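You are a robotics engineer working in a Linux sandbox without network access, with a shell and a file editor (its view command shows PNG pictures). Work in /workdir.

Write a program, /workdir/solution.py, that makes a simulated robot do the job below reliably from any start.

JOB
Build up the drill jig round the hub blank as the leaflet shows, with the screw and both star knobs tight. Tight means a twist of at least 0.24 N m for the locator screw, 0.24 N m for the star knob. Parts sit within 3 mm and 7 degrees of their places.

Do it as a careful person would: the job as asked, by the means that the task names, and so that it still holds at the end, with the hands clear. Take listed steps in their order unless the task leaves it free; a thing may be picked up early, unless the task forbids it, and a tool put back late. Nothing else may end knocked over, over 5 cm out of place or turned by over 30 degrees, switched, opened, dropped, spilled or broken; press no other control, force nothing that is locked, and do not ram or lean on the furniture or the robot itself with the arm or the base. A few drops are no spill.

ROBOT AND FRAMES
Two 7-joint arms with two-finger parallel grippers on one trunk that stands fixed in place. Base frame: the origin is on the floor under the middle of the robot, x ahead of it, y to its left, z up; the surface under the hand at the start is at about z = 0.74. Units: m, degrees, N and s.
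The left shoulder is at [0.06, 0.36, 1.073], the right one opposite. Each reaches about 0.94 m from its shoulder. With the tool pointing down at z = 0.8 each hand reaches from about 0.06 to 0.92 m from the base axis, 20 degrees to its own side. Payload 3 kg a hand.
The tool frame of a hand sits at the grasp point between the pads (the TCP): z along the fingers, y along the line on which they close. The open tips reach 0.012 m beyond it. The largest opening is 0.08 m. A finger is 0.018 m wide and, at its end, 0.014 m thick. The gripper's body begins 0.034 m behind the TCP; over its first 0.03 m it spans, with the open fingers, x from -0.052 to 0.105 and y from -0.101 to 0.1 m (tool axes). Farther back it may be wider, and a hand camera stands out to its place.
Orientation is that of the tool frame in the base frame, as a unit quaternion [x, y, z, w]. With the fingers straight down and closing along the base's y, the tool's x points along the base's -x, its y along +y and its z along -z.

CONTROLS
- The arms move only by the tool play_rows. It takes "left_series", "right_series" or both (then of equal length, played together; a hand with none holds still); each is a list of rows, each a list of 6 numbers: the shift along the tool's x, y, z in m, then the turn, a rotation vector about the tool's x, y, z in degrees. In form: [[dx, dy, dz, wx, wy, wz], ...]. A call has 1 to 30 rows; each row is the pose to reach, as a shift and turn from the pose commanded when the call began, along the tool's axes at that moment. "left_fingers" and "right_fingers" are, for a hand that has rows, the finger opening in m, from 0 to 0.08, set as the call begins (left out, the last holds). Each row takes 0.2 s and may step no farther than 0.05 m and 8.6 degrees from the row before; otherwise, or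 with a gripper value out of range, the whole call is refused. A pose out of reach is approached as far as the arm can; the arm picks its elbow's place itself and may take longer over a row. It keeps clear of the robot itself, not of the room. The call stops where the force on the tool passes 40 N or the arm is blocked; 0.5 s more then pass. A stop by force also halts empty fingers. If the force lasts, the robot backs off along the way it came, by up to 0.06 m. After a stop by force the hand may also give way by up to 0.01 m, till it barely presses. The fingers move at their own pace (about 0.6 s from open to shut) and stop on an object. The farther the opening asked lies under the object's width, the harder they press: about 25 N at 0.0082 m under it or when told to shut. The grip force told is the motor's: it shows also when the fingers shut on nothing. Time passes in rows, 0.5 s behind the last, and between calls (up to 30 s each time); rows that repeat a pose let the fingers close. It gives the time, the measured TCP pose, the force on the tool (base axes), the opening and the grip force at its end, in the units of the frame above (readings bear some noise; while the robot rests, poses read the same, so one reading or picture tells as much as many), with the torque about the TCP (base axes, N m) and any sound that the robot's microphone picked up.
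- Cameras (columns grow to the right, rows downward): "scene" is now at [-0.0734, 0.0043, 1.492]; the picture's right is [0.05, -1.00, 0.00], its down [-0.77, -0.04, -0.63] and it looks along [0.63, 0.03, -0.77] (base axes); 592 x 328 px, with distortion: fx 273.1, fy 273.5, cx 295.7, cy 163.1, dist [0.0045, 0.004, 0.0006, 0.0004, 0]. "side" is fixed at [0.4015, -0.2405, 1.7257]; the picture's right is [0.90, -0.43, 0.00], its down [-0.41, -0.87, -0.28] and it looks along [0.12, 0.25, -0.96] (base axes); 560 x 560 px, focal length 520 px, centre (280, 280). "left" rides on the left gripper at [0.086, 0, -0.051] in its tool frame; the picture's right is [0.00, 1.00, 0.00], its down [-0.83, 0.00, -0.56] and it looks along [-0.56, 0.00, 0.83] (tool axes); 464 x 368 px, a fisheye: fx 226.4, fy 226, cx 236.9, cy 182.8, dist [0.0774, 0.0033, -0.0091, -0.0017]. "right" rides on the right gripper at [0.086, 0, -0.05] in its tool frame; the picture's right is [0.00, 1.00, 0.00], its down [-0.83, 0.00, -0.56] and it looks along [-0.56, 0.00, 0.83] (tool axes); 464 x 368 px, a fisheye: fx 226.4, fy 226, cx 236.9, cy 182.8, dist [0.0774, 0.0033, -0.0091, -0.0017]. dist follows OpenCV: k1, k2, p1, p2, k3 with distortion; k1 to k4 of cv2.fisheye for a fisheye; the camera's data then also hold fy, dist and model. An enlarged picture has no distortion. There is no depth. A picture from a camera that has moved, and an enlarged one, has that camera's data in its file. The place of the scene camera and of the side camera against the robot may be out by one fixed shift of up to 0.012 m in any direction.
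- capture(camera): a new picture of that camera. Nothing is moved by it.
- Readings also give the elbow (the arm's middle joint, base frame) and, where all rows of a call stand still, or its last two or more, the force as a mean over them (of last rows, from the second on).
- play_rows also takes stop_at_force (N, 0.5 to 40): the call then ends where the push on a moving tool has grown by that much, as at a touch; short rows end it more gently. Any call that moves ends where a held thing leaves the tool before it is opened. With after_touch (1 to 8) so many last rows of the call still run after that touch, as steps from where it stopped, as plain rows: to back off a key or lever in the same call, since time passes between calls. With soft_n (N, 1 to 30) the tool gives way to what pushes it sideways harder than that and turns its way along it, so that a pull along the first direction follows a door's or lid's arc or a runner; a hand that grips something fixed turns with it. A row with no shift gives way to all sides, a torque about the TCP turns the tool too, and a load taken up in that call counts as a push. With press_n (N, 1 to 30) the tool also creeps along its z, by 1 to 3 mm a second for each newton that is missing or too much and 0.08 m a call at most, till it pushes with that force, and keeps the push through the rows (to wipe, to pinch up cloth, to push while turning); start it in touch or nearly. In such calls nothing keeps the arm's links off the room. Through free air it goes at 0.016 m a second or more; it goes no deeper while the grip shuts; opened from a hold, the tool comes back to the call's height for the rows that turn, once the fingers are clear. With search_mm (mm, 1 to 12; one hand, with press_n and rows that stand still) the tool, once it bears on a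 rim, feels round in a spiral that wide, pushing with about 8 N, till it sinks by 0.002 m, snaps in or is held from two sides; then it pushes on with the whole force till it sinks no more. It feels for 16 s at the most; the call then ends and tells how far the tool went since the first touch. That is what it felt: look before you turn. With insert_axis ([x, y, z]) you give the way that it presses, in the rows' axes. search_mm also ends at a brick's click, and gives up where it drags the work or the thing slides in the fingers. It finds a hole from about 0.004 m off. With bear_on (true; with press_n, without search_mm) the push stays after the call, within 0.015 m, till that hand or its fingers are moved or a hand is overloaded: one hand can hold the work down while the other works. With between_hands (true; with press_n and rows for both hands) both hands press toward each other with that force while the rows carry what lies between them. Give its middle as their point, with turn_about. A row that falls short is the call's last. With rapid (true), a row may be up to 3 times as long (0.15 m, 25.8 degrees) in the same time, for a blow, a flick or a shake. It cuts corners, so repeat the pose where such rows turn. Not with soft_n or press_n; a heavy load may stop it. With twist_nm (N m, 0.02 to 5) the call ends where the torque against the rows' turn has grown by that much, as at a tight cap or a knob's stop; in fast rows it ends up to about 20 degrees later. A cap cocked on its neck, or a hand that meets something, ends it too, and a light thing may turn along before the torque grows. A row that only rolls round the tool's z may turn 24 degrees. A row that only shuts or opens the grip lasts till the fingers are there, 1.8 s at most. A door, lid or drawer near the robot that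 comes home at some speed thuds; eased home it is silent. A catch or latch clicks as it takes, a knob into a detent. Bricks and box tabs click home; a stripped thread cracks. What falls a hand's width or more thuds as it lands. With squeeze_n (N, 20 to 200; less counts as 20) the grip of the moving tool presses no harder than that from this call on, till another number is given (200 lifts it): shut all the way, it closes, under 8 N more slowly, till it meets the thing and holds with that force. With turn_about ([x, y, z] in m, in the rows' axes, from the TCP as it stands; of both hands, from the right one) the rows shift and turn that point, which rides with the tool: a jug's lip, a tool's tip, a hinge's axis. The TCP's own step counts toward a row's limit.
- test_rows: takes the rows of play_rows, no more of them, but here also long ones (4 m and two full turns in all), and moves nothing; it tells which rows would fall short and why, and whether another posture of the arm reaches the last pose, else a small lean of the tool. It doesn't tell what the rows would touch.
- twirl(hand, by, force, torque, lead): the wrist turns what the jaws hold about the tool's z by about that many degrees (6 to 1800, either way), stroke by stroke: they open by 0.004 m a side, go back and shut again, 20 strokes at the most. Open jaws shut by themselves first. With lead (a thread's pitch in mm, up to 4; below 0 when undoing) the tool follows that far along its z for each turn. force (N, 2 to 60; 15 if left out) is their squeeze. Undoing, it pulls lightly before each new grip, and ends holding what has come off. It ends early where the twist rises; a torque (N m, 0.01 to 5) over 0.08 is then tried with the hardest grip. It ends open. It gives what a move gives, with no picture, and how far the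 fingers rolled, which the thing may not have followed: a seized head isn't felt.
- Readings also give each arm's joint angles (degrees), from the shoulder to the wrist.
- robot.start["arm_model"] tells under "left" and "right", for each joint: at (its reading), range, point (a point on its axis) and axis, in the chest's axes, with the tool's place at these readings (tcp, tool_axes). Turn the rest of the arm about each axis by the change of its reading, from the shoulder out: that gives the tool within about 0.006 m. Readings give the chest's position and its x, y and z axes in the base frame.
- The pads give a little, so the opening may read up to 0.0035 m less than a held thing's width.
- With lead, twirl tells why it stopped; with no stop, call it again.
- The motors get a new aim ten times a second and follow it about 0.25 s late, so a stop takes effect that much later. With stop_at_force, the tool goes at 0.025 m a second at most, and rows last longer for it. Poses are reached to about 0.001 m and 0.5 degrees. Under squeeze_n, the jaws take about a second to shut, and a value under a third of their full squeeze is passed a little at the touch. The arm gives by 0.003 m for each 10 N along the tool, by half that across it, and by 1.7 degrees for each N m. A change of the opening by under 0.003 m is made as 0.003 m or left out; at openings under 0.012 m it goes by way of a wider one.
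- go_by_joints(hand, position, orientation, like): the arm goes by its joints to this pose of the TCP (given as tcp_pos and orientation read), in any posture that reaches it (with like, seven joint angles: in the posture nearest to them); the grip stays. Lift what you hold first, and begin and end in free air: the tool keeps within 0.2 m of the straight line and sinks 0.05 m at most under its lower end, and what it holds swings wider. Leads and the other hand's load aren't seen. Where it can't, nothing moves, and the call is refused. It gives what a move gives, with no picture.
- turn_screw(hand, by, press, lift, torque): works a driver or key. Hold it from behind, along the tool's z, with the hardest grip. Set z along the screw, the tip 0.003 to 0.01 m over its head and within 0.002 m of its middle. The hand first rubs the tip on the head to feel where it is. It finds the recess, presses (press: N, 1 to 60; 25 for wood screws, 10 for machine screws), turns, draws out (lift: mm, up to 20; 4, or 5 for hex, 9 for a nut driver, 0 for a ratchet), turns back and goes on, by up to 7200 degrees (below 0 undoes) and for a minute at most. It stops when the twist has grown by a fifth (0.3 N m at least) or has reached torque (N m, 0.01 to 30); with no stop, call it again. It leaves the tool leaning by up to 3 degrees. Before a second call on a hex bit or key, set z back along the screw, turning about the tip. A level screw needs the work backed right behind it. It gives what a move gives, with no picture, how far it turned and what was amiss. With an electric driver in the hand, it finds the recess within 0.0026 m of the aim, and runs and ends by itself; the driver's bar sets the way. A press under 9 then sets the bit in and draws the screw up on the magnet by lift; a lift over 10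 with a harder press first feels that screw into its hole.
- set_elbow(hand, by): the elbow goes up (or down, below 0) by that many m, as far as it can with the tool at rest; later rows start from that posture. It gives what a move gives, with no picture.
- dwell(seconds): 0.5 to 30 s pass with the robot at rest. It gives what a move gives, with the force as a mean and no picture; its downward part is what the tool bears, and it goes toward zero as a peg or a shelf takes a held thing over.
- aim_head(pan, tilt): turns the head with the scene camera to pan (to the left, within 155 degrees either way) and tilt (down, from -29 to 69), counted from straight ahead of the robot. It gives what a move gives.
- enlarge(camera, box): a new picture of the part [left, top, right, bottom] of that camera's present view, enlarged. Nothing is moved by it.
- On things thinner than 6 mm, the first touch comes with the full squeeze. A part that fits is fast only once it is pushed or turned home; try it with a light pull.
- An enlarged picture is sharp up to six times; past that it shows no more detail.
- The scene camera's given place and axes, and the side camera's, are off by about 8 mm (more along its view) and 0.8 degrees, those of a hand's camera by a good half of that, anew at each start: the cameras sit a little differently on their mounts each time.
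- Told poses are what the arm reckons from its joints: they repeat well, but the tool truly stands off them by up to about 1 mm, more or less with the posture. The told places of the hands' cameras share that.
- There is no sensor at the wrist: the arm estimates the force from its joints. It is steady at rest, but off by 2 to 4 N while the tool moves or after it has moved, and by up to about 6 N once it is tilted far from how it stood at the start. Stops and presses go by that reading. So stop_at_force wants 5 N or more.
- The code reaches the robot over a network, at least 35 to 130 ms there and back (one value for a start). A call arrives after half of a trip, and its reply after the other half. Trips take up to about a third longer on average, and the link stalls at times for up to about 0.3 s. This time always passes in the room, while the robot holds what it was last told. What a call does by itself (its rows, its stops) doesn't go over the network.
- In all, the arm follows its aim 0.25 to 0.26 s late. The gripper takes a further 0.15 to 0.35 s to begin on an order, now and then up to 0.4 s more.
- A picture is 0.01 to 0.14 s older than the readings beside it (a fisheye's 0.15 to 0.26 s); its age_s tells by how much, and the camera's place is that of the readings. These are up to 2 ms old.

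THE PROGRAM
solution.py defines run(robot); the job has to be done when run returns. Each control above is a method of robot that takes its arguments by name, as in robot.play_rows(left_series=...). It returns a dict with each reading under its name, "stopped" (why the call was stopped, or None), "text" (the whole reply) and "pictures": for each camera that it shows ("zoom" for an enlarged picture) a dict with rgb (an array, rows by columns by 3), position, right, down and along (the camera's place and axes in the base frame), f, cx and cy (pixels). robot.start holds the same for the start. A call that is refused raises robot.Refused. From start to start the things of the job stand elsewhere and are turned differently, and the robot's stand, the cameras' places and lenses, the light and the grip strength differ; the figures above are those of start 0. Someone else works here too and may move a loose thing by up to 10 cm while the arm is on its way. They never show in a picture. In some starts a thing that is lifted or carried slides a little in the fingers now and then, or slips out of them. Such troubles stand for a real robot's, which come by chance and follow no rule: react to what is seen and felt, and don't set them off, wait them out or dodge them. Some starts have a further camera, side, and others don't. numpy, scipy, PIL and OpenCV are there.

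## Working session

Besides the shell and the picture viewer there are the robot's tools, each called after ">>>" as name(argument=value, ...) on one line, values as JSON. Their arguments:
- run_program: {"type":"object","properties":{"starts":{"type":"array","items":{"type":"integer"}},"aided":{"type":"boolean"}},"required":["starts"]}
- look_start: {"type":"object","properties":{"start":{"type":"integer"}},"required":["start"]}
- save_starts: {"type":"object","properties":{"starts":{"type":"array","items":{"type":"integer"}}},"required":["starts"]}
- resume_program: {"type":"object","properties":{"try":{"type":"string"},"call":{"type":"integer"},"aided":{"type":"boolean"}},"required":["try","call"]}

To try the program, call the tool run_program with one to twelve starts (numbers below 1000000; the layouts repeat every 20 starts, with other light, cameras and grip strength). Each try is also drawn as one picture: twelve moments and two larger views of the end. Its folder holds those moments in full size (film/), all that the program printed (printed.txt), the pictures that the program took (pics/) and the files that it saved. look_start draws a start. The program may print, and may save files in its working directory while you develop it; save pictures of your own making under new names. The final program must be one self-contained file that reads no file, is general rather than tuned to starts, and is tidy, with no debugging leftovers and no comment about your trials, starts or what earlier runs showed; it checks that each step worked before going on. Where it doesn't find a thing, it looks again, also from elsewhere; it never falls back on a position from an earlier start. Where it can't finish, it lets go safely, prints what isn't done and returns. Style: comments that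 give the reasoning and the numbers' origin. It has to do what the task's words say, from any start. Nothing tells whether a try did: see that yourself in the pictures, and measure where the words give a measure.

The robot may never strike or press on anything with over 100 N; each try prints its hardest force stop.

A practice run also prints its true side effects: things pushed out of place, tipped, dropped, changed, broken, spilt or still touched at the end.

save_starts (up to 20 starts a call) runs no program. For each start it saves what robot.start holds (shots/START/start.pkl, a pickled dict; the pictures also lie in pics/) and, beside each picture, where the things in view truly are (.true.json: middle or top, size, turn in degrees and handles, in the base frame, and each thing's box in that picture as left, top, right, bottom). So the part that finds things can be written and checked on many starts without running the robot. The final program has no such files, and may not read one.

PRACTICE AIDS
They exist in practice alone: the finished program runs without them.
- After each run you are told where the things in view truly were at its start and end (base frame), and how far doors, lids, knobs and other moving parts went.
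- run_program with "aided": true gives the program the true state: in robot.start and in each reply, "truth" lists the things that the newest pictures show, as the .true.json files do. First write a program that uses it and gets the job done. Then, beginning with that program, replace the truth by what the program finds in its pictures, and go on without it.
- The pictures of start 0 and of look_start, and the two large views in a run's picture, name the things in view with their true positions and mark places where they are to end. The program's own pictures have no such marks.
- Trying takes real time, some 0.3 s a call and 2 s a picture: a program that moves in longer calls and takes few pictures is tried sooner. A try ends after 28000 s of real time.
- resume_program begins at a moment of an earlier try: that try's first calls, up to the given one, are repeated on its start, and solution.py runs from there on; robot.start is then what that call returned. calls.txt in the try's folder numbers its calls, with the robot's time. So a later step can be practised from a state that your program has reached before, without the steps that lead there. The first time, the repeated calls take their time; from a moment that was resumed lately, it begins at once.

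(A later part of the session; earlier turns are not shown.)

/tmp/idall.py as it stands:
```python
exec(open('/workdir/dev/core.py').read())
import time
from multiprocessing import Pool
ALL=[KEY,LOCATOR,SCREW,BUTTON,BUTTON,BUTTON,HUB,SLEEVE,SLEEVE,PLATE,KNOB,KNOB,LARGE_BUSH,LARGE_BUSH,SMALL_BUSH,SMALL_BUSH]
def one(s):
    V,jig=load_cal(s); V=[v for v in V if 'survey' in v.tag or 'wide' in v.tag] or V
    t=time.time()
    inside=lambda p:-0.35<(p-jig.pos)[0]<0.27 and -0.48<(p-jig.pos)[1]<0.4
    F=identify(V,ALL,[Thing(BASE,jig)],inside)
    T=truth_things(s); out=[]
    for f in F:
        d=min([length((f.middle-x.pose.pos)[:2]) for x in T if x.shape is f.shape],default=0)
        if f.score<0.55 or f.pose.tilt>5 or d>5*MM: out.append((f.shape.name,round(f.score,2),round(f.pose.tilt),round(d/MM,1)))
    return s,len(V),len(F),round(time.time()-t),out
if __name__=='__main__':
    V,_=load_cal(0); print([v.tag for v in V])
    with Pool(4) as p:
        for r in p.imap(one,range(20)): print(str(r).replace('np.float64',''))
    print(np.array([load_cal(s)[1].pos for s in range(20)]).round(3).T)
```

```bash
cd /workdir && ls && wc -l src/*.py && cat dev/mk.sh && python3 dev/lint.py; cat dev/idall.py
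```

```text
alltruth.pkl
dev
pics
runs
shots
solution.py
src
start0
  122 src/10_head.py
  291 src/20_shapes.py
  312 src/30_vision.py
  218 src/40_arm.py
  260 src/50_bench.py
  696 src/60_job.py
 1899 total
# snapshot the sources into one dev file, so later edits do not disturb queued runs
cd /workdir; (cat src/*.py; grep -v "^for _f in sorted" dev/core.py; cat ${1:-dev/main.py}) > solution.py; python3 -c "exec(open('/workdir/solution.py').read())"
unused local flanks low
unused local flanks high
unused local rectangle half
unused local rectangle height
unused local cylinder_skin centre
unused local curves eye
unused local curves radius
unused local pinch_yaws up
unused local curves eye
unused local slopes smooth
unused local search views
unused local search shape
unused local search slack
unused local paint_share paint
unused local paint_share own
undefined top self
undefined top skin
unused local genexpr side
unused local identify views
unused local identify large
unused local close_fit around
unused local __init__ strip
unused local grasps place
unused local best_pose points
unused local set_down bottom
unknown attrs ['Refused', '_replace', 'play_rows', 'set_elbow', 'setter', 'start', 'turn_screw', 'twirl', 'x']
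never used []
long lines [] lines 1899
exec(open('/workdir/dev/core.py').read())
import time
from multiprocessing import Pool
cv2.setNumThreads(1)
ALL=[KEY]+[s.shape for s in leaflet_steps()[1:]]
s0=sightings
def sightings(*a):
    for sc,t in s0(*a):
        t.score=float(sc); yield sc,t
def one(s):
    V,jig=load_cal(s); V=[v for v in V if 'survey' in v.tag or 'wide' in v.tag] or V
    t=time.time()
    inside=lambda p:-0.35<(p-jig.pos)[0]<0.27 and -0.48<(p-jig.pos)[1]<0.4
    F=identify(V,ALL,[Thing(BASE,jig)],inside)
    T=truth_things(s); out=[]
    for f in F:
        d=min([length((f.middle-x.pose.pos)[:2]) for x in T if x.shape is f.shape],default=0)
        if f.score<0.52 or f.foot[2]>0.743 or f.pose.tilt>5 or d>5*MM: out.append((f.shape.name,round(f.score,2),round(f.pose.tilt),round(d/MM,1),round(f.foot[2],3)))
    return s,len(V),len(F),round(time.time()-t),out
if __name__=='__main__':
    with Pool(2) as p:
        for r in p.imap(one,[int(a) for a in sys.argv[1:]] or range(20)): print(str(r).replace('np.float64',''),flush=True)
```

```bash
cd /workdir && cat src/10_head.py src/20_shapes.py
```

```text
"""Builds up the hub drill jig as its leaflet shows.

Lengths are in metres and angles in degrees unless a name says otherwise.
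"""
import copy
import itertools
from functools import cached_property
from typing import NamedTuple

import cv2
import numpy as np
from scipy import ndimage
from scipy.optimize import least_squares
from scipy.spatial.transform import Rotation

MM = 0.001
TABLE = 0.74  # the bench top, as the task gives it
UP = np.array([0.0, 0.0, 1.0])
DOWN = np.diag([-1.0, 1.0, -1.0])  # the tool's axes: fingers down, closing along y


def turn(vector):
    """Matrix of a rotation vector given in degrees."""
    return Rotation.from_rotvec(vector, degrees=True).as_matrix()


def turn_vector(matrix):
    return Rotation.from_matrix(matrix).as_rotvec(degrees=True)


def spin(angle):
    return turn(UP * angle)


def length(vector):
    return np.linalg.norm(vector, axis=-1)


def unit(vector):
    return vector / np.maximum(length(vector), 1e-12)[..., None]


def swing(a, b):
    """The shortest rotation that takes direction a to direction b."""
    axis = np.cross(a, b)
    return turn(unit(axis) * np.degrees(np.arctan2(length(axis), a @ b)))


def heading(vector):
    return np.degrees(np.arctan2(vector[1], vector[0]))


def wrap(angle, period=360.0):
    return (angle + period / 2) % period - period / 2


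def grid(*axes):
    return np.stack(np.meshgrid(*axes, indexing="ij"), -1).reshape(-1, len(axes))


def steps(reach, step):
    """Evenly spaced values from -reach to reach."""
    count = int(round(reach / step))
    return np.arange(-count, count + 1) * step


class Pose:
    """Place and axes of a hand, a camera or a part."""

    def __init__(self, pos, axes=None):
        self.pos = np.array(pos, float)
        self.axes = np.eye(3) if axes is None else np.array(axes, float)

    def __matmul__(self, other):
        return Pose(self.out(other.pos), self.axes @ other.axes)

    def inverse(self):
        return Pose(-self.pos @ self.axes, self.axes.T)

    def out(self, points):
        return np.asarray(points) @ self.axes.T + self.pos

    def into(self, points):
        return (np.asarray(points) - self.pos) @ self.axes

    def moved(self, shift):
        return Pose(self.pos + shift, self.axes)

    def raised(self, height):
        return self.moved(UP * height)

    def turned(self, vector, point):
        """Turned by a rotation vector about a point of its own."""
        pivot = self.out(point)
        return Pose(pivot + turn(vector) @ (self.pos - pivot), turn(vector) @ self.axes)

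    def spun(self, angle, point=(0, 0, 0)):
        return self.turned(UP * angle, point)

    def at_height(self, z):
        return self.raised(z - self.pos[2])

    def matches(self, other, distance=MM, angle=0.5):
        return length(self.pos - other.pos) < distance and length(turn_vector(self.axes @ other.axes.T)) < angle

    def nudged(self, step):
        """Shifted by step[:3] and turned about its origin by step[3:] (radians)."""
        return Pose(self.pos + step[:3], turn(np.degrees(step[3:])) @ self.axes)

    @property
    def axis(self):
        return self.axes[:, 2]

    @property
    def yaw(self):
        return heading(self.axes[:, 0])

    @property
    def tilt(self):
        return np.degrees(np.arccos(np.clip(self.axis[2], -1, 1)))


# ---------------------------------------------------------------------------
# Shapes. A shape gives the edges that a camera at `eye` sees of it, as points
# with tangents in its own frame: origin under its middle, z up when it stands.
# All sizes were measured in calibrated close-ups and are written in mm.
# ---------------------------------------------------------------------------

def loop(points):
    return points, unit(np.roll(points, -1, 0) - np.roll(points, 1, 0))


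def ring(radius, height, centre=(0, 0), lobes=0.0):
    """A level circle, or with `lobes` the wavy rim of a six-pointed star."""
    count = int(np.clip(radius / MM * 5, 24, 72))
    angle = np.arange(count) * 2 * np.pi / count
    reach = radius + lobes * np.cos(6 * angle)
    return loop(np.c_[centre[0] + reach * np.cos(angle), centre[1] + reach * np.sin(angle),
                      np.full(count, height)])


def line(start, end, spacing=1.5 * MM):
    start, end = np.array(start, float), np.array(end, float)
    count = int(np.clip(length(end - start) / spacing, 3, 24))
    share = (np.arange(count)[:, None] + 0.5) / count
    return start + share * (end - start), np.tile(unit(end - start), (count, 1))


def flanks(eye, radius, low, high, centre=(0, 0)):
    """The two lines that bound an upright cylinder against its background."""
    towards = eye[:2] - centre
    if length(towards) < 1.5 * radius:
        return []
    half = np.arccos(radius / length(towards))
    angles = np.radians(heading(towards)) + np.array([-half, half])
    feet = np.asarray(centre) + radius * np.c_[np.cos(angles), np.sin(angles)]
    return [line([*foot, low], [*foot, high]) for foot in feet]


def behind_cylinder(points, eye, radius, low, high, centre=(0, 0)):
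    """Which points an upright cylinder hides; it is taken a little small to spare its own edges."""
    radius, low, high = radius - 0.3 * MM, low + 0.1 * MM, high - 0.1 * MM
    ray = eye - points + 1e-9
    cuts = (np.array([low, high]) - points[:, 2:]) / ray[:, 2:]
    enter, leave = np.maximum(cuts.min(1), 0), np.minimum(cuts.max(1), 1)
    start, run = points[:, :2] - centre, ray[:, :2]
    nearest = np.clip(-(start * run).sum(1) / (run * run).sum(1), enter, leave)
    return (enter < leave) & (length(start + nearest[:, None] * run) < radius)


def behind_box(points, eye, low, high):
    ray = eye - points + 1e-9
    first, second = (low - points) / ray, (high - points) / ray
    enter = np.maximum(np.minimum(first, second).max(1), 0)
    return enter < np.minimum(np.maximum(first, second).min(1), 1)


def rectangle(half, height):
    corners = [np.r_[half * signs, height] for signs in ((1, 1), (1, -1), (-1, -1), (-1, 1))]
    return [line(a, b) for a, b in zip(corners, corners[1:] + corners[:1])]


def spaced(low, high):
    """Values from low to high that lie at most 3 mm apart."""
    return np.linspace(low, high, 1 + int(np.ceil((high - low) / (3 * MM) - 1e-6)))


def cylinder_skin(radius, low, high, centre=(0, 0)):
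    """Points all over a cylinder's side and ends."""
    circles = [(radius, z) for z in spaced(low, high)] + [(r, z) for r in spaced(0, radius)[:-1] for z in (low, high)]
    return np.array([level(r, angle, z) + [*centre, 0] for r, z in circles
                     for angle in np.linspace(0, 360, 4 + 4 * int(r / (2 * MM)), endpoint=False)])


class Shape:
    cylinders = ()  # (radius, from, to[, centre]) of what hides things behind it
    grip = width = 0.0  # the TCP's height over its foot, and the fingers' opening, when it is held
    grip_yaws = seat_yaws = np.arange(0, 360, 10)  # the ways the hand may be turned against it, and it in its seat
    pitches = (0, 10, -10, 20, -20, 30, -30)  # the ways the hand may lean about its closing line
    lobes = 0.0
    sway = 0.3  # the tilt between the pads that a picture of it can tell
    search_yaws = (0,)  # the turns at which it looks different
    most_tilt = 180  # beyond this it cannot be righted once it has fallen
    rolls = (0,)  # the turns about its axis that a search for it has to start from once it has fallen

    @property
    def opening(self):
        """The fingers' opening that leaves 5 mm on each side of it."""
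        return self.width + 3 * self.lobes + 10 * MM

    @property
    def heart(self):
        """The middle of its painted patch in a picture."""
        return UP * 0.6 * self.height

    @property
    def pinch_spots(self):
        """The points at which the hand may aim when it has fallen."""
        return np.arange(-6 * MM, self.height + 6 * MM, 2 * MM)[:, None] * UP

    def pinch_yaws(self, up):
        """The directions across its axis in which pads can close on it; `up` is the vertical in its frame."""
        return heading(up) + np.arange(0, 360, 15)

    @cached_property
    def skin(self):
        """Points all over it."""
        return np.vstack([self.flats(), *(cylinder_skin(*cylinder) for cylinder in self.cylinders)])

    def flats(self):
        """Points on the faces that belong to none of its cylinders."""
        return np.zeros((0, 3))

    def hides(self, points, eye):
        hidden = np.zeros(len(points), bool)
        for cylinder in self.cylinders:
            hidden |= behind_cylinder(points, eye, *cylinder)
        return hidden

    def edges(self, eye):
        points, tangents = (np.concatenate(column) for column in zip(*self.curves(eye)))
        seen = ~self.hides(points, eye)
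        return points[seen], tangents[seen]


class Turned(Shape):
    """A stack of cylinders (radius, from, to) with circular edges (radius, height)."""

    def __init__(self, name, paint, grip, width, stack, rings, lobes=0.0, most_tilt=180):
        self.name, self.paint, self.most_tilt = name, paint, most_tilt
        self.grip, self.width, self.lobes = np.array([grip, width, lobes]) * MM
        if lobes:
            self.grip_yaws = np.arange(0, 360, 60)  # two lobes on each pad
            self.search_yaws, self.rolls = steps(30, 5), (0, 30)
        self.stack = np.array(stack) * MM
        self.height = self.stack[-1, 2]
        widest = self.stack[:, 0].max()
        self.radius = widest + self.lobes
        self.rings = [ring(r, h, lobes=self.lobes * (r > 0.8 * widest)) for r, h in np.array(rings) * MM]
        self.cylinders = [(r - self.lobes * (r == widest) / 2, low, high) for r, low, high in self.stack]
        self.smooth = [row for row in self.stack if not (lobes and row[0] == widest)]

    def curves(self, eye):
        return self.rings + [flank for row in self.smooth for flank in flanks(eye, *row)]


def level(radius, angle, height=0.0):
    return np.array([radius * np.cos(np.radians(angle)), radius * np.sin(np.radians(angle)), height])


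class Base(Shape):
    """The jig's base; its x points from the recess to the single rear hole, the studs lie on y."""
    name, paint = "jig base", "steel"
    half = np.array([55, 90]) * MM
    height, stud_top, stud_radius = np.array([20, 86.4, 5]) * MM
    holes = [level(36 * MM, angle, 20 * MM) for angle in (0, 120, 240)]
    studs = [level(72 * MM, angle) for angle in (90, -90)]
    cylinders = [(5 * MM, 20 * MM, 86 * MM, stud[:2]) for stud in studs]

    def curves(self, eye):
        curves = rectangle(self.half, self.height) + [ring(12.6 * MM, self.height)]
        curves += [ring(4.3 * MM, self.height, hole[:2]) for hole in self.holes]
        for stud in self.studs:
            curves += flanks(eye, self.stud_radius, self.height, self.stud_top - 14 * MM, stud[:2])
            curves += [ring(4.1 * MM, self.stud_top, stud[:2])]
        return curves

    def flats(self):
        return grid(*(spaced(-half, half) for half in self.half), [self.height])


class Plate(Shape):
    """The bush plate: a rhombus with round corners, long along y, with a handle in its middle."""
    name, paint = "bush plate", "red"
    thickness, height, radius, grip, width = np.array([12, 37, 87, 30, 20]) * MM
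    grip_yaws = seat_yaws = np.array([0, 180])  # so that the hand's camera sees both stud holes
    search_yaws, rolls = steps(90, 4), np.arange(0, 180, 8)
    heart, most_tilt = UP * thickness, 75
    large_holes = [level(35 * MM, angle, 12 * MM) for angle in (135, -45)]
    small_holes = [level(35 * MM, angle, 12 * MM) for angle in (45, -135)]
    cylinders = [(9 * MM, 12 * MM, 26 * MM), (10 * MM, 26 * MM, 36 * MM)]

    def __init__(self):
        # The rim is the hull of three circles: its reach in a direction is the largest of theirs.
        angle = np.radians(np.arange(0, 360, 2))
        self.normals = np.c_[np.cos(angle), np.sin(angle)]
        circles = np.array([(0, 72, 15), (0, -72, 15), (0, 0, 52)]) * MM
        reaches = self.normals @ circles[:, :2].T + circles[:, 2]
        self.reach, touched = reaches.max(1), circles[reaches.argmax(1)]
        hull = touched[:, :2] + touched[:, 2:] * self.normals
        hull = np.vstack([hull, hull[:1]])
        run = np.r_[0, np.cumsum(length(np.diff(hull, axis=0)))]
        even = np.linspace(0, run[-1], 120, endpoint=False)
        self.rim = np.c_[np.interp(even, run, hull[:, 0]), np.interp(even, run, hull[:, 1])]

    def curves(self, eye):
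        curves = [loop(np.c_[self.rim, np.full(len(self.rim), self.thickness)])]
        for holes, radius in ((self.large_holes, 8.7), (self.small_holes, 6.7), (Base.studs, 5.8)):
            curves += [ring(radius * MM, self.thickness, hole[:2]) for hole in holes]
        return curves + flanks(eye, *self.cylinders[1])

    def flats(self):
        top = grid(spaced(-self.radius, self.radius), spaced(-self.radius, self.radius))
        top = np.vstack([top[(top @ self.normals.T < self.reach).all(1)], self.rim])
        return np.vstack([np.c_[top, np.full(len(top), self.thickness)], np.c_[self.rim, np.zeros(len(self.rim))]])

    def hides(self, points, eye):
        hidden = super().hides(points, eye)
        for height in (0, self.thickness - 0.1 * MM):
            share = (height - points[:, 2]) / (eye[2] - points[:, 2])
            crossing = points[:, :2] + share[:, None] * (eye - points)[:, :2]
            hidden |= (share > 0) & (crossing @ self.normals.T < self.reach).all(1)
        return hidden


class Tip(Shape):
    """The six-sided end of the key's shaft, where it is when the key stands in its block."""
    name = "key's tip"
    low, high = np.array([6, 15]) * MM

    def curves(self, eye):
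        ends = [line(*(level(3.46 * MM, a, self.low) for a in (angle, angle + 60)), 0.6 * MM)
                for angle in range(0, 360, 60) if level(1, angle + 30) @ eye > 0]
        return ends + flanks(eye, 3.1 * MM, self.low, self.high)


class Key(Shape):
    """The hex key, standing on its tip: a shaft under a T-handle with round edges that lies along x."""
    name, paint = "hex key", "yellow"
    height, radius, grip, width, rounding = np.array([112.5, 37, 100.5, 16, 3.5]) * MM
    half = np.array([36, 8, 10]) * MM  # of the handle
    grip_yaws, pitches, sway = np.array([0, 180]), (0,), 1.5
    search_yaws, rolls = steps(90, 6), np.arange(0, 180, 20)
    heart = UP * (height - half[2])
    cylinders = np.array([(3, 6, 78.5), (5.5, 78.5, 92.5)]) * MM  # the shaft and its collar
    pinch_spots = np.r_[np.arange(20, 70, 4)[:, None] * MM * UP, heart + steps(24 * MM, 8 * MM)[:, None] * [1, 0, 0]]

    def pinch_yaws(self, up):
        return 0, 90, 180, 270

    def curves(self, eye):
        curves = TIP.curves(eye) + flanks(eye, 3.1 * MM, TIP.high, 78.5 * MM)
        core = self.half - self.rounding
        for along, first, second in (np.roll(np.eye(3), k, 0) for k in range(3)):
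            for a, b in itertools.product((first, -first), (second, -second)):
                edge = self.heart + (a + b) * core
                out = unit(np.cross(along, eye - edge))
                out *= np.sign(out @ a)
                if out @ b > 0:  # only then does this round edge bound the handle against its background
                    edge = edge + out * self.rounding
                    curves.append(line(edge - along * core, edge + along * core))
        return curves

    def hides(self, points, eye):
        inner = self.half - 0.5 * self.rounding
        return behind_box(points, eye, self.heart - inner, self.heart + inner)

    def flats(self):
        points = grid(*(spaced(-half, half) for half in self.half))
        return self.heart + points[np.isclose(abs(points), self.half).any(1)]


class Block(Shape):
    """The square block in whose middle the key stands."""
    name = "key's block"
    half, height = np.array([30, 30]) * MM, 38.5 * MM
    search_yaws = steps(45, 3)

    def curves(self, eye):
        return rectangle(self.half, self.height)


# The open tips reach 12 mm past the TCP; each grip height leaves them 1 to 4 mm over the
# surface below the gripped stretch once the part is in place.
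BASE, PLATE, TIP, KEY, BLOCK = Base(), Plate(), Tip(), Key(), Block()
LOCATOR = Turned("centre locator", "steel", 24, 24, [(12, 0, 24.3), (10.1, 24.3, 27)],
                 [(11.2, 0), (12, 1), (12, 24.3), (10.1, 27), (4.4, 27), (4.4, 0)])
SCREW = Turned("locator screw", "black", 49.5, 13, [(4, 0, 35), (9, 35, 35.6), (6.5, 35.6, 42.6)],
               [(4, 0.7), (9, 35.3), (6.4, 42.6), (3.8, 42.6)])
BUTTON = Turned("rest button", "blue", 23, 18, [(3.9, 0, 9), (9, 9, 17), (8, 17, 18.6)],
                [(3.7, 0.4), (9, 9), (8, 18.6)])
HUB = Turned("hub blank", "steel", 25, 40, [(46, 0, 9.8), (20, 9.8, 28)],
             [(46, 0.5), (46, 9.8), (20.2, 9.8), (20.1, 28), (12.4, 28), (12.4, 0)], most_tilt=75)
SLEEVE = Turned("spacer sleeve", "steel", 39, 22, [(11, 0, 41), (10.2, 41, 42)],
                [(11, 1), (11, 41), (10.2, 42), (5.4, 42), (5.4, 0)], most_tilt=90)
KNOB = Turned("star knob", "black", 23, 31, [(10, 0, 9.7), (16.2, 9.7, 22.6)],
              [(10.1, 0.3), (16.25, 9.7), (16.25, 21.4), (15.1, 22.6), (6.5, 22.6), (5.3, 0)], lobes=1.6)
LARGE_BUSH = Turned("large drill bush", "black", 25.5, 22, [(7.9, 0, 12), (10.9, 12, 22)],
                    [(7.4, 0.7), (10.9, 12), (10.9, 22), (4.5, 22), (4.5, 0)])
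SMALL_BUSH = Turned("small drill bush", "brass", 25.5, 18, [(5.9, 0, 12), (8.9, 12, 22)],
                    [(5.6, 0.9), (8.9, 12), (8.9, 22), (2.5, 22), (2.5, 0)])
```

```bash
cd /workdir && cat src/30_vision.py
```

```text
# ---------------------------------------------------------------------------
# Pictures, and fitting shapes to their edges
# ---------------------------------------------------------------------------

def sample(image, pixels):
    """Bilinear values of an image at pixels of any array shape; zero outside it."""
    flat = pixels.reshape(-1, 2).astype(np.float32)
    padded = np.resize(flat, (-(-len(flat) // 512), 512, 2))  # remap wants a modest width
    values = cv2.remap(image, padded, None, cv2.INTER_LINEAR)
    return values.reshape(padded.shape[0] * 512, -1)[:len(flat)].reshape(*pixels.shape[:-1], -1)


class Lens:
    """The geometry of one picture: a pinhole, or a fisheye by OpenCV's model."""

    def __init__(self, picture, pose):
        self.pose = pose
        self.focal = np.array([picture["f"], picture.get("fy", picture["f"])])
        self.centre = np.array([picture["cx"], picture["cy"]])
        self.size = np.array(picture["rgb"].shape[1::-1])
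        self.bend = picture["dist"] if picture.get("model") == "fisheye" else None

    def project(self, points):
        local = self.pose.into(points)
        if self.bend is None:
            return local[..., :2] / np.maximum(local[..., 2:], 1e-3) * self.focal + self.centre
        angle = np.arctan2(length(local[..., :2]), local[..., 2])
        bent = angle * np.polyval([*self.bend[::-1], 1], angle ** 2)
        return unit(local[..., :2]) * bent[..., None] * self.focal + self.centre

    def inside(self, pixels, margin=2):
        return ((pixels > margin) & (pixels < self.size - 1 - margin)).all(-1)

    def on_level(self, pixels, height):
        """Where the rays of an enlarged picture's pixels meet a level plane."""
        rays = np.c_[(np.reshape(pixels, (-1, 2)) - self.centre) / self.focal, np.ones(np.size(pixels) // 2)]
        rays = rays @ self.pose.axes.T
        return self.pose.pos + rays * (height - self.pose.pos[2]) / np.minimum(rays[:, 2:], -0.3)

    def pixel_size(self, point):
        return length(point - self.pose.pos) / self.focal[0]


class Area:
    """A rectangle of the bench, cut into square cells."""

    def __init__(self, low, high, cell):
        self.low, self.cell = np.array(low[:2]), cell
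        self.shape = tuple(np.ceil((np.array(high[:2]) - self.low) / cell).astype(int))

    def place(self, cells, height):
        cells = np.asarray(cells)
        return np.concatenate([self.low + cells * self.cell, np.broadcast_to(height, cells.shape[:-1])[..., None]], -1)

    def points(self, height):
        return self.place(np.moveaxis(np.indices(self.shape), 0, -1), height)

    def cells(self, points):
        cells = np.round((points[..., :2] - self.low) / self.cell).astype(int)
        return tuple(np.clip(cells, 0, np.subtract(self.shape, 1)).T)


def told_camera(picture):
    axes = np.column_stack([picture["right"], picture["down"], picture["along"]])
    return Pose(picture["position"], Rotation.from_matrix(axes).as_matrix())


class View(Lens):
    """A hand camera's picture, with the camera's calibrated pose and the hand's pose and opening."""

    def __init__(self, picture, side, mount, tool, opening):
        self.side, self.told = side, told_camera(picture)
        super().__init__(picture, self.told @ mount)
        self.rgb, self.tool, self.opening = picture["rgb"], tool, opening
        self.blockers = []  # (shape, pose) of things known to stand in the picture
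        # In the logarithm, edges on black parts count like those on bright ones.
        self.shade = np.log(self.rgb.astype(np.float32) + 20)
        self.fields = {}

    @cached_property
    def colours(self):
        """Warmth, greenness and lightness of each pixel against the bench top's, as logarithms.

        The colour cast changes from picture to picture. The bench top serves as
        the reference because it is the bluest large surface in sight.
        """
        logs = np.log(cv2.GaussianBlur(self.rgb.astype(np.float32), (0, 0), 1.2) + 8)
        colours = logs @ np.array([[1, -0.5, 1 / 3], [0, 1, 1 / 3], [-1, -0.5, 1 / 3]], np.float32)
        some = colours[::4, ::4].reshape(-1, 3)
        bench = some[abs(some[:, 0] - np.percentile(some[:, 0], 12)) < 0.08]
        colours -= np.median(bench, 0)
        colours[self.rgb.min(2) > 245, :2] = 0.2, 0  # a burnt-out highlight has lost its hue: it counts as steel
        return colours

    @cached_property
    def fine_slopes(self):
        return self.slopes(1.0)

    def moved(self, shift):
        view = copy.copy(self)
        view.pose = self.pose.moved(shift)
        return view

    def slopes(self, blur):
        smooth = cv2.GaussianBlur(self.shade, (0, 0), blur)
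        return [cv2.Sobel(smooth, -1, *order, scale=blur / 8) for order in ((1, 0), (0, 1))]

    def from_above(self, image, area, height):
        """The image as it lies on a level plane, in the cells of an Area."""
        points = area.points(height)
        return sample(image, self.project(points)), self.shows(points.reshape(-1, 3)).reshape(area.shape)

    def edge_field(self, blur):
        """Per pixel the edge's doubled direction as a vector, whose length saturates at 1.

        Doubling makes dark-to-bright and bright-to-dark the same, as shiny
        parts need, and lets clutter average out to zero.
        """
        blur = float(np.clip(2 ** (round(2 * np.log2(blur)) / 2), 0.7, 8))
        if blur not in self.fields:
            across, down = self.slopes(max(0.7, blur * 0.6))
            field = np.stack([(across ** 2 - down ** 2).mean(2), 2 * (across * down).mean(2)], 2)
            field /= length(field)[..., None] + 0.03 ** 2  # half value: a step of 8 % in brightness
            self.fields[blur] = cv2.GaussianBlur(field, (0, 0), blur * 0.5)
        return self.fields[blur]

    def shows(self, points, own=None):
        """Which points lie in the picture, hidden neither by the fingers nor by another shape."""
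        seen = self.inside(self.project(points))
        for shape, pose in self.blockers:
            if shape is not own:
                seen &= ~shape.hides(pose.into(points), pose.into(self.pose.pos))
        local, eye = self.tool.into(points), self.tool.into(self.pose.pos)
        for low, high in hand_boxes(self.opening)[:7]:
            seen &= ~behind_box(local, eye, low - 0.5 * MM, high + 0.5 * MM)
        return seen

    def outline(self, shape, pose):
        """The shape's visible edge points (base frame), their pixels and their normals there."""
        points, tangents = shape.edges(pose.into(self.pose.pos))
        points, tangents = pose.out(points), tangents @ pose.axes.T
        seen = self.shows(points, shape)
        points, tangents = points[seen], tangents[seen]
        pixels = self.project(points)
        along = unit(self.project(points + 0.1 * MM * tangents) - pixels)
        return points, pixels, along[:, ::-1] * [1, -1]


def agreement(views, shape, pose, shifts, slack):
    """How well the shape's edges match the views (0 to 1) at each shift, within `slack`."""
    total, count = np.zeros(len(shifts)), 0
    for view in views:
        points, _, normals = view.outline(shape, pose)
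        if len(points):
            stride = 1 + min(len(shifts) // 200, len(points) // 50)  # a wide search makes do with fewer points
            field = view.edge_field(slack / view.pixel_size(pose.pos))
            found = sample(field, view.project(points[::stride] + shifts[:, None]))
            wanted = np.c_[normals[:, 0] ** 2 - normals[:, 1] ** 2, 2 * normals.prod(1)][::stride]
            total += np.einsum("spk,pk->s", found, wanted) * len(points) / len(wanted)
            count += len(points)
    return total / max(count, 30)


def match(views, shape, pose, slack=0.3 * MM):
    return agreement(views, shape, pose, np.zeros((1, 3)), slack)[0]


def search(views, shape, poses, shifts, slack):
    """The best of the poses, each tried at all shifts."""
    scores = np.array([agreement(views, shape, pose, shifts, slack) for pose in poses])
    which, where = np.unravel_index(scores.argmax(), scores.shape)
    return poses[which].moved(shifts[where])


def edge_gaps(view, shape, pose, reach):
    """Looks across each edge of the shape for the picture's edge.

    Gives the points, the direction in which each one's move shows in the
    picture, how far it has to move that way, and a weight.
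    """
    points, pixels, normals = view.outline(shape, pose)
    if not len(points):
        return points, points, np.zeros(0), np.zeros(0)
    span = max(reach / view.pixel_size(pose.pos), 1.5)
    offsets = steps(1.5 * span, 0.5)
    spots = pixels[:, None] + offsets[:, None] * normals[:, None]
    across, down = (sample(slope, spots) for slope in view.fine_slopes)
    strength = length(across * normals[:, None, :1] + down * normals[:, None, 1:])
    peak = np.zeros_like(strength, bool)
    peak[:, 1:-1] = (strength[:, 1:-1] >= strength[:, :-2]) & (strength[:, 1:-1] > strength[:, 2:])
    merit = peak * strength / (strength + 0.1) * np.exp(-0.5 * (offsets / span) ** 2)
    rows, best = np.arange(len(points)), np.clip(merit.argmax(1), 1, len(offsets) - 2)
    before, at, after = (strength[rows, best + k] for k in (-1, 0, 1))
    gap = offsets[best] + 0.25 * np.clip((before - after) / (before - 2 * at + after - 1e-9), -1, 1)
    # Pixels along the normal for a metre along each of the base's axes.
    rate = np.stack([((view.project(points + 0.1 * MM * axis) - pixels) * normals).sum(1)
                     for axis in np.eye(3)], 1) / (0.1 * MM)
    weight = peak[rows, best] * at ** 2 / (at ** 2 + 0.04 ** 2)
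    return points, unit(rate), gap / length(rate), weight


def robust_step(design, gaps, weights, prior, drift, scale):
    """Least squares that discounts gaps over `scale`; `prior` holds the unknowns' deviations.

    Neighbouring edge points err together, so each counts as good to 0.5 mm only.
    """
    step = np.zeros(design.shape[1])
    for _ in range(6):
        trust = weights / (1 + ((gaps - design @ step) / scale) ** 2) / (0.5 * MM) ** 2
        step = np.linalg.solve((design.T * trust) @ design + np.diag(prior ** -2.0),
                               (design.T * trust) @ gaps - drift / prior ** 2)
    return step


def deviations(shift, rise, tilt, yaw):
    return np.r_[shift, shift, rise, np.radians([tilt, tilt, yaw])]


def refine(views, shape, pose, prior, reach=1.2 * MM):
    """Shifts the shape, and turns it about its grip point, until its edges lie on the pictures' edges."""
    drift, pivot = np.zeros(6), Pose(UP * shape.grip)
    for span in np.geomspace(reach, 0.35 * MM, 5):
        found = [edge_gaps(view, shape, pose, span) for view in views]
        points, ways, gaps, weights = (np.concatenate(column) for column in zip(*found))
        design = np.c_[ways, np.cross(points - pose.out(pivot.pos), ways)]
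        step = robust_step(design, gaps, weights, prior, drift, span / 2)
        pose, drift = (pose @ pivot).nudged(step) @ pivot.inverse(), drift + step
    return pose


def locate(views, shape, pose, reach, prior, yaws=(0,), plane=np.eye(3)):
    """Finds a shape whose place is known to within `reach` in a plane; gives its pose and its match."""
    step = np.clip(reach / 6, 0.5 * MM, 4 * MM)
    poses = [pose.spun(yaw, shape.heart) for yaw in yaws]
    pose = search(views, shape, poses, grid(steps(reach, step), steps(reach, step), [0]) @ plane.T, step)
    pose = refine(views, shape, pose, prior, max(step, 1.2 * MM))
    return pose, match(views, shape, pose)


def attitudes(shape):
    """The ways in which a fallen shape may be turned, with its axis in directions 15 degrees apart."""
    for tilt in range(0, shape.most_tilt + 1, 15):
        count = max(round(24 * np.sin(np.radians(tilt))), 1)
        for angle, roll in itertools.product(np.arange(count) * 360 / count, shape.rolls):
            yield turn(level(tilt, angle)) @ spin(roll)


def afloat(shape, pose, rises=0):
    """Whether the shape stays out of the bench top, to within the 4 mm by which a fitted height may err."""
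    return pose.out(shape.skin)[:, 2].min() + rises > TABLE - 4 * MM


def tumble(views, shape, places, slack):
    """The ten likeliest poses of a shape that may be turned anyhow, with its heart near one of the places."""
    middle, around = places.mean(0), grid(*[(-1, 0, 1)] * 3)
    poses, shifts = [Pose(middle - axes @ shape.heart, axes) for axes in attitudes(shape)], places - middle
    scores = np.array([agreement(views, shape, pose, shifts, slack) * afloat(shape, pose, shifts[:, 2])
                       for pose in poses])
    best, axes = scores.max(1), np.array([pose.axes for pose in poses])
    for _ in range(10):
        which = best.argmax()
        # Its neighbours within 25 degrees would only lead to the same fit.
        same = (abs(axes - axes[which]) if len(shape.rolls) > 2 else abs(axes - axes[which])[..., 2:])
        best[np.linalg.norm(same, axis=1).max(1) < 0.43] = -1
        pose = poses[which].moved(shifts[scores[which].argmax()])
        for scale in (1, 0.7, 0.5, 0.35):
            turned = [pose.turned(8 * scale * way, shape.heart) for way in around[length(around) <= 1]]
            pose = search(views, shape, turned, around * slack * scale, slack * scale)
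        yield refine(views, shape, pose, deviations(3 * MM, 3 * MM, 6, 6))


def fit_mount(views, fits, jig):
    """The camera's offset on its mount, and the jig's pose, from the jig as fitted in each view alone."""
    marks = np.array([*BASE.holes, *(stud + UP * BASE.height for stud in BASE.studs)])
    seen = [view.project(fit.out(marks)) for view, fit in zip(views, fits)]
    prior = np.r_[[5 * MM] * 3, np.radians([0.5] * 3), deviations(0.02, 0.02, 0.4, 10)]

    def unpack(values):
        return Pose(np.zeros(3)).nudged(values[:6]), jig.nudged(values[6:])

    def errors(values):
        mount, pose = unpack(values)
        gaps = []
        for view, pixels in zip(views, seen):
            view.pose = view.told @ mount
            gaps.append((view.project(pose.out(marks)) - pixels) * view.pixel_size(pose.pos))
        return np.r_[np.ravel(gaps) / (0.3 * MM), values / prior]

    best = least_squares(errors, np.zeros(12), x_scale=prior, loss="soft_l1").x
    return *unpack(best), np.sqrt(np.mean(errors(best)[:-12] ** 2)) * 0.3 * MM


def hand_boxes(opening):
    """The hand as boxes (low corner, high corner) in the tool frame: fingers first, then the rest."""
    half = opening / 2 / MM
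    boxes = []
    for width, inner, outer, back, front in ((9, 0.5, 14, -7, 12), (10, 5, 20, -16, -7),
                                             (10.5, 6, 27, -34, -16)):
        boxes += [((-width, half + inner, back), (width, half + outer, front)),
                  ((-width, -half - outer, back), (width, -half - inner, front))]
    boxes += [((-23, -101, -100), (23, 101, -34)),  # body
              ((-52, -17, -100), (-23, 17, -48)),  # the small box on its back
              ((23, -17, -100), (106, 17, -48)),  # camera and its arm
              ((-48, -105, -300), (48, 105, -100))]  # wrist, with its handle and cable
    return np.array(boxes) * MM


def lowest(tool, opening):
    """The height of the hand's lowest corner."""
    return tool.pos[2] + (hand_boxes(opening) * tool.axes[2]).min(1).sum(1).min()
```

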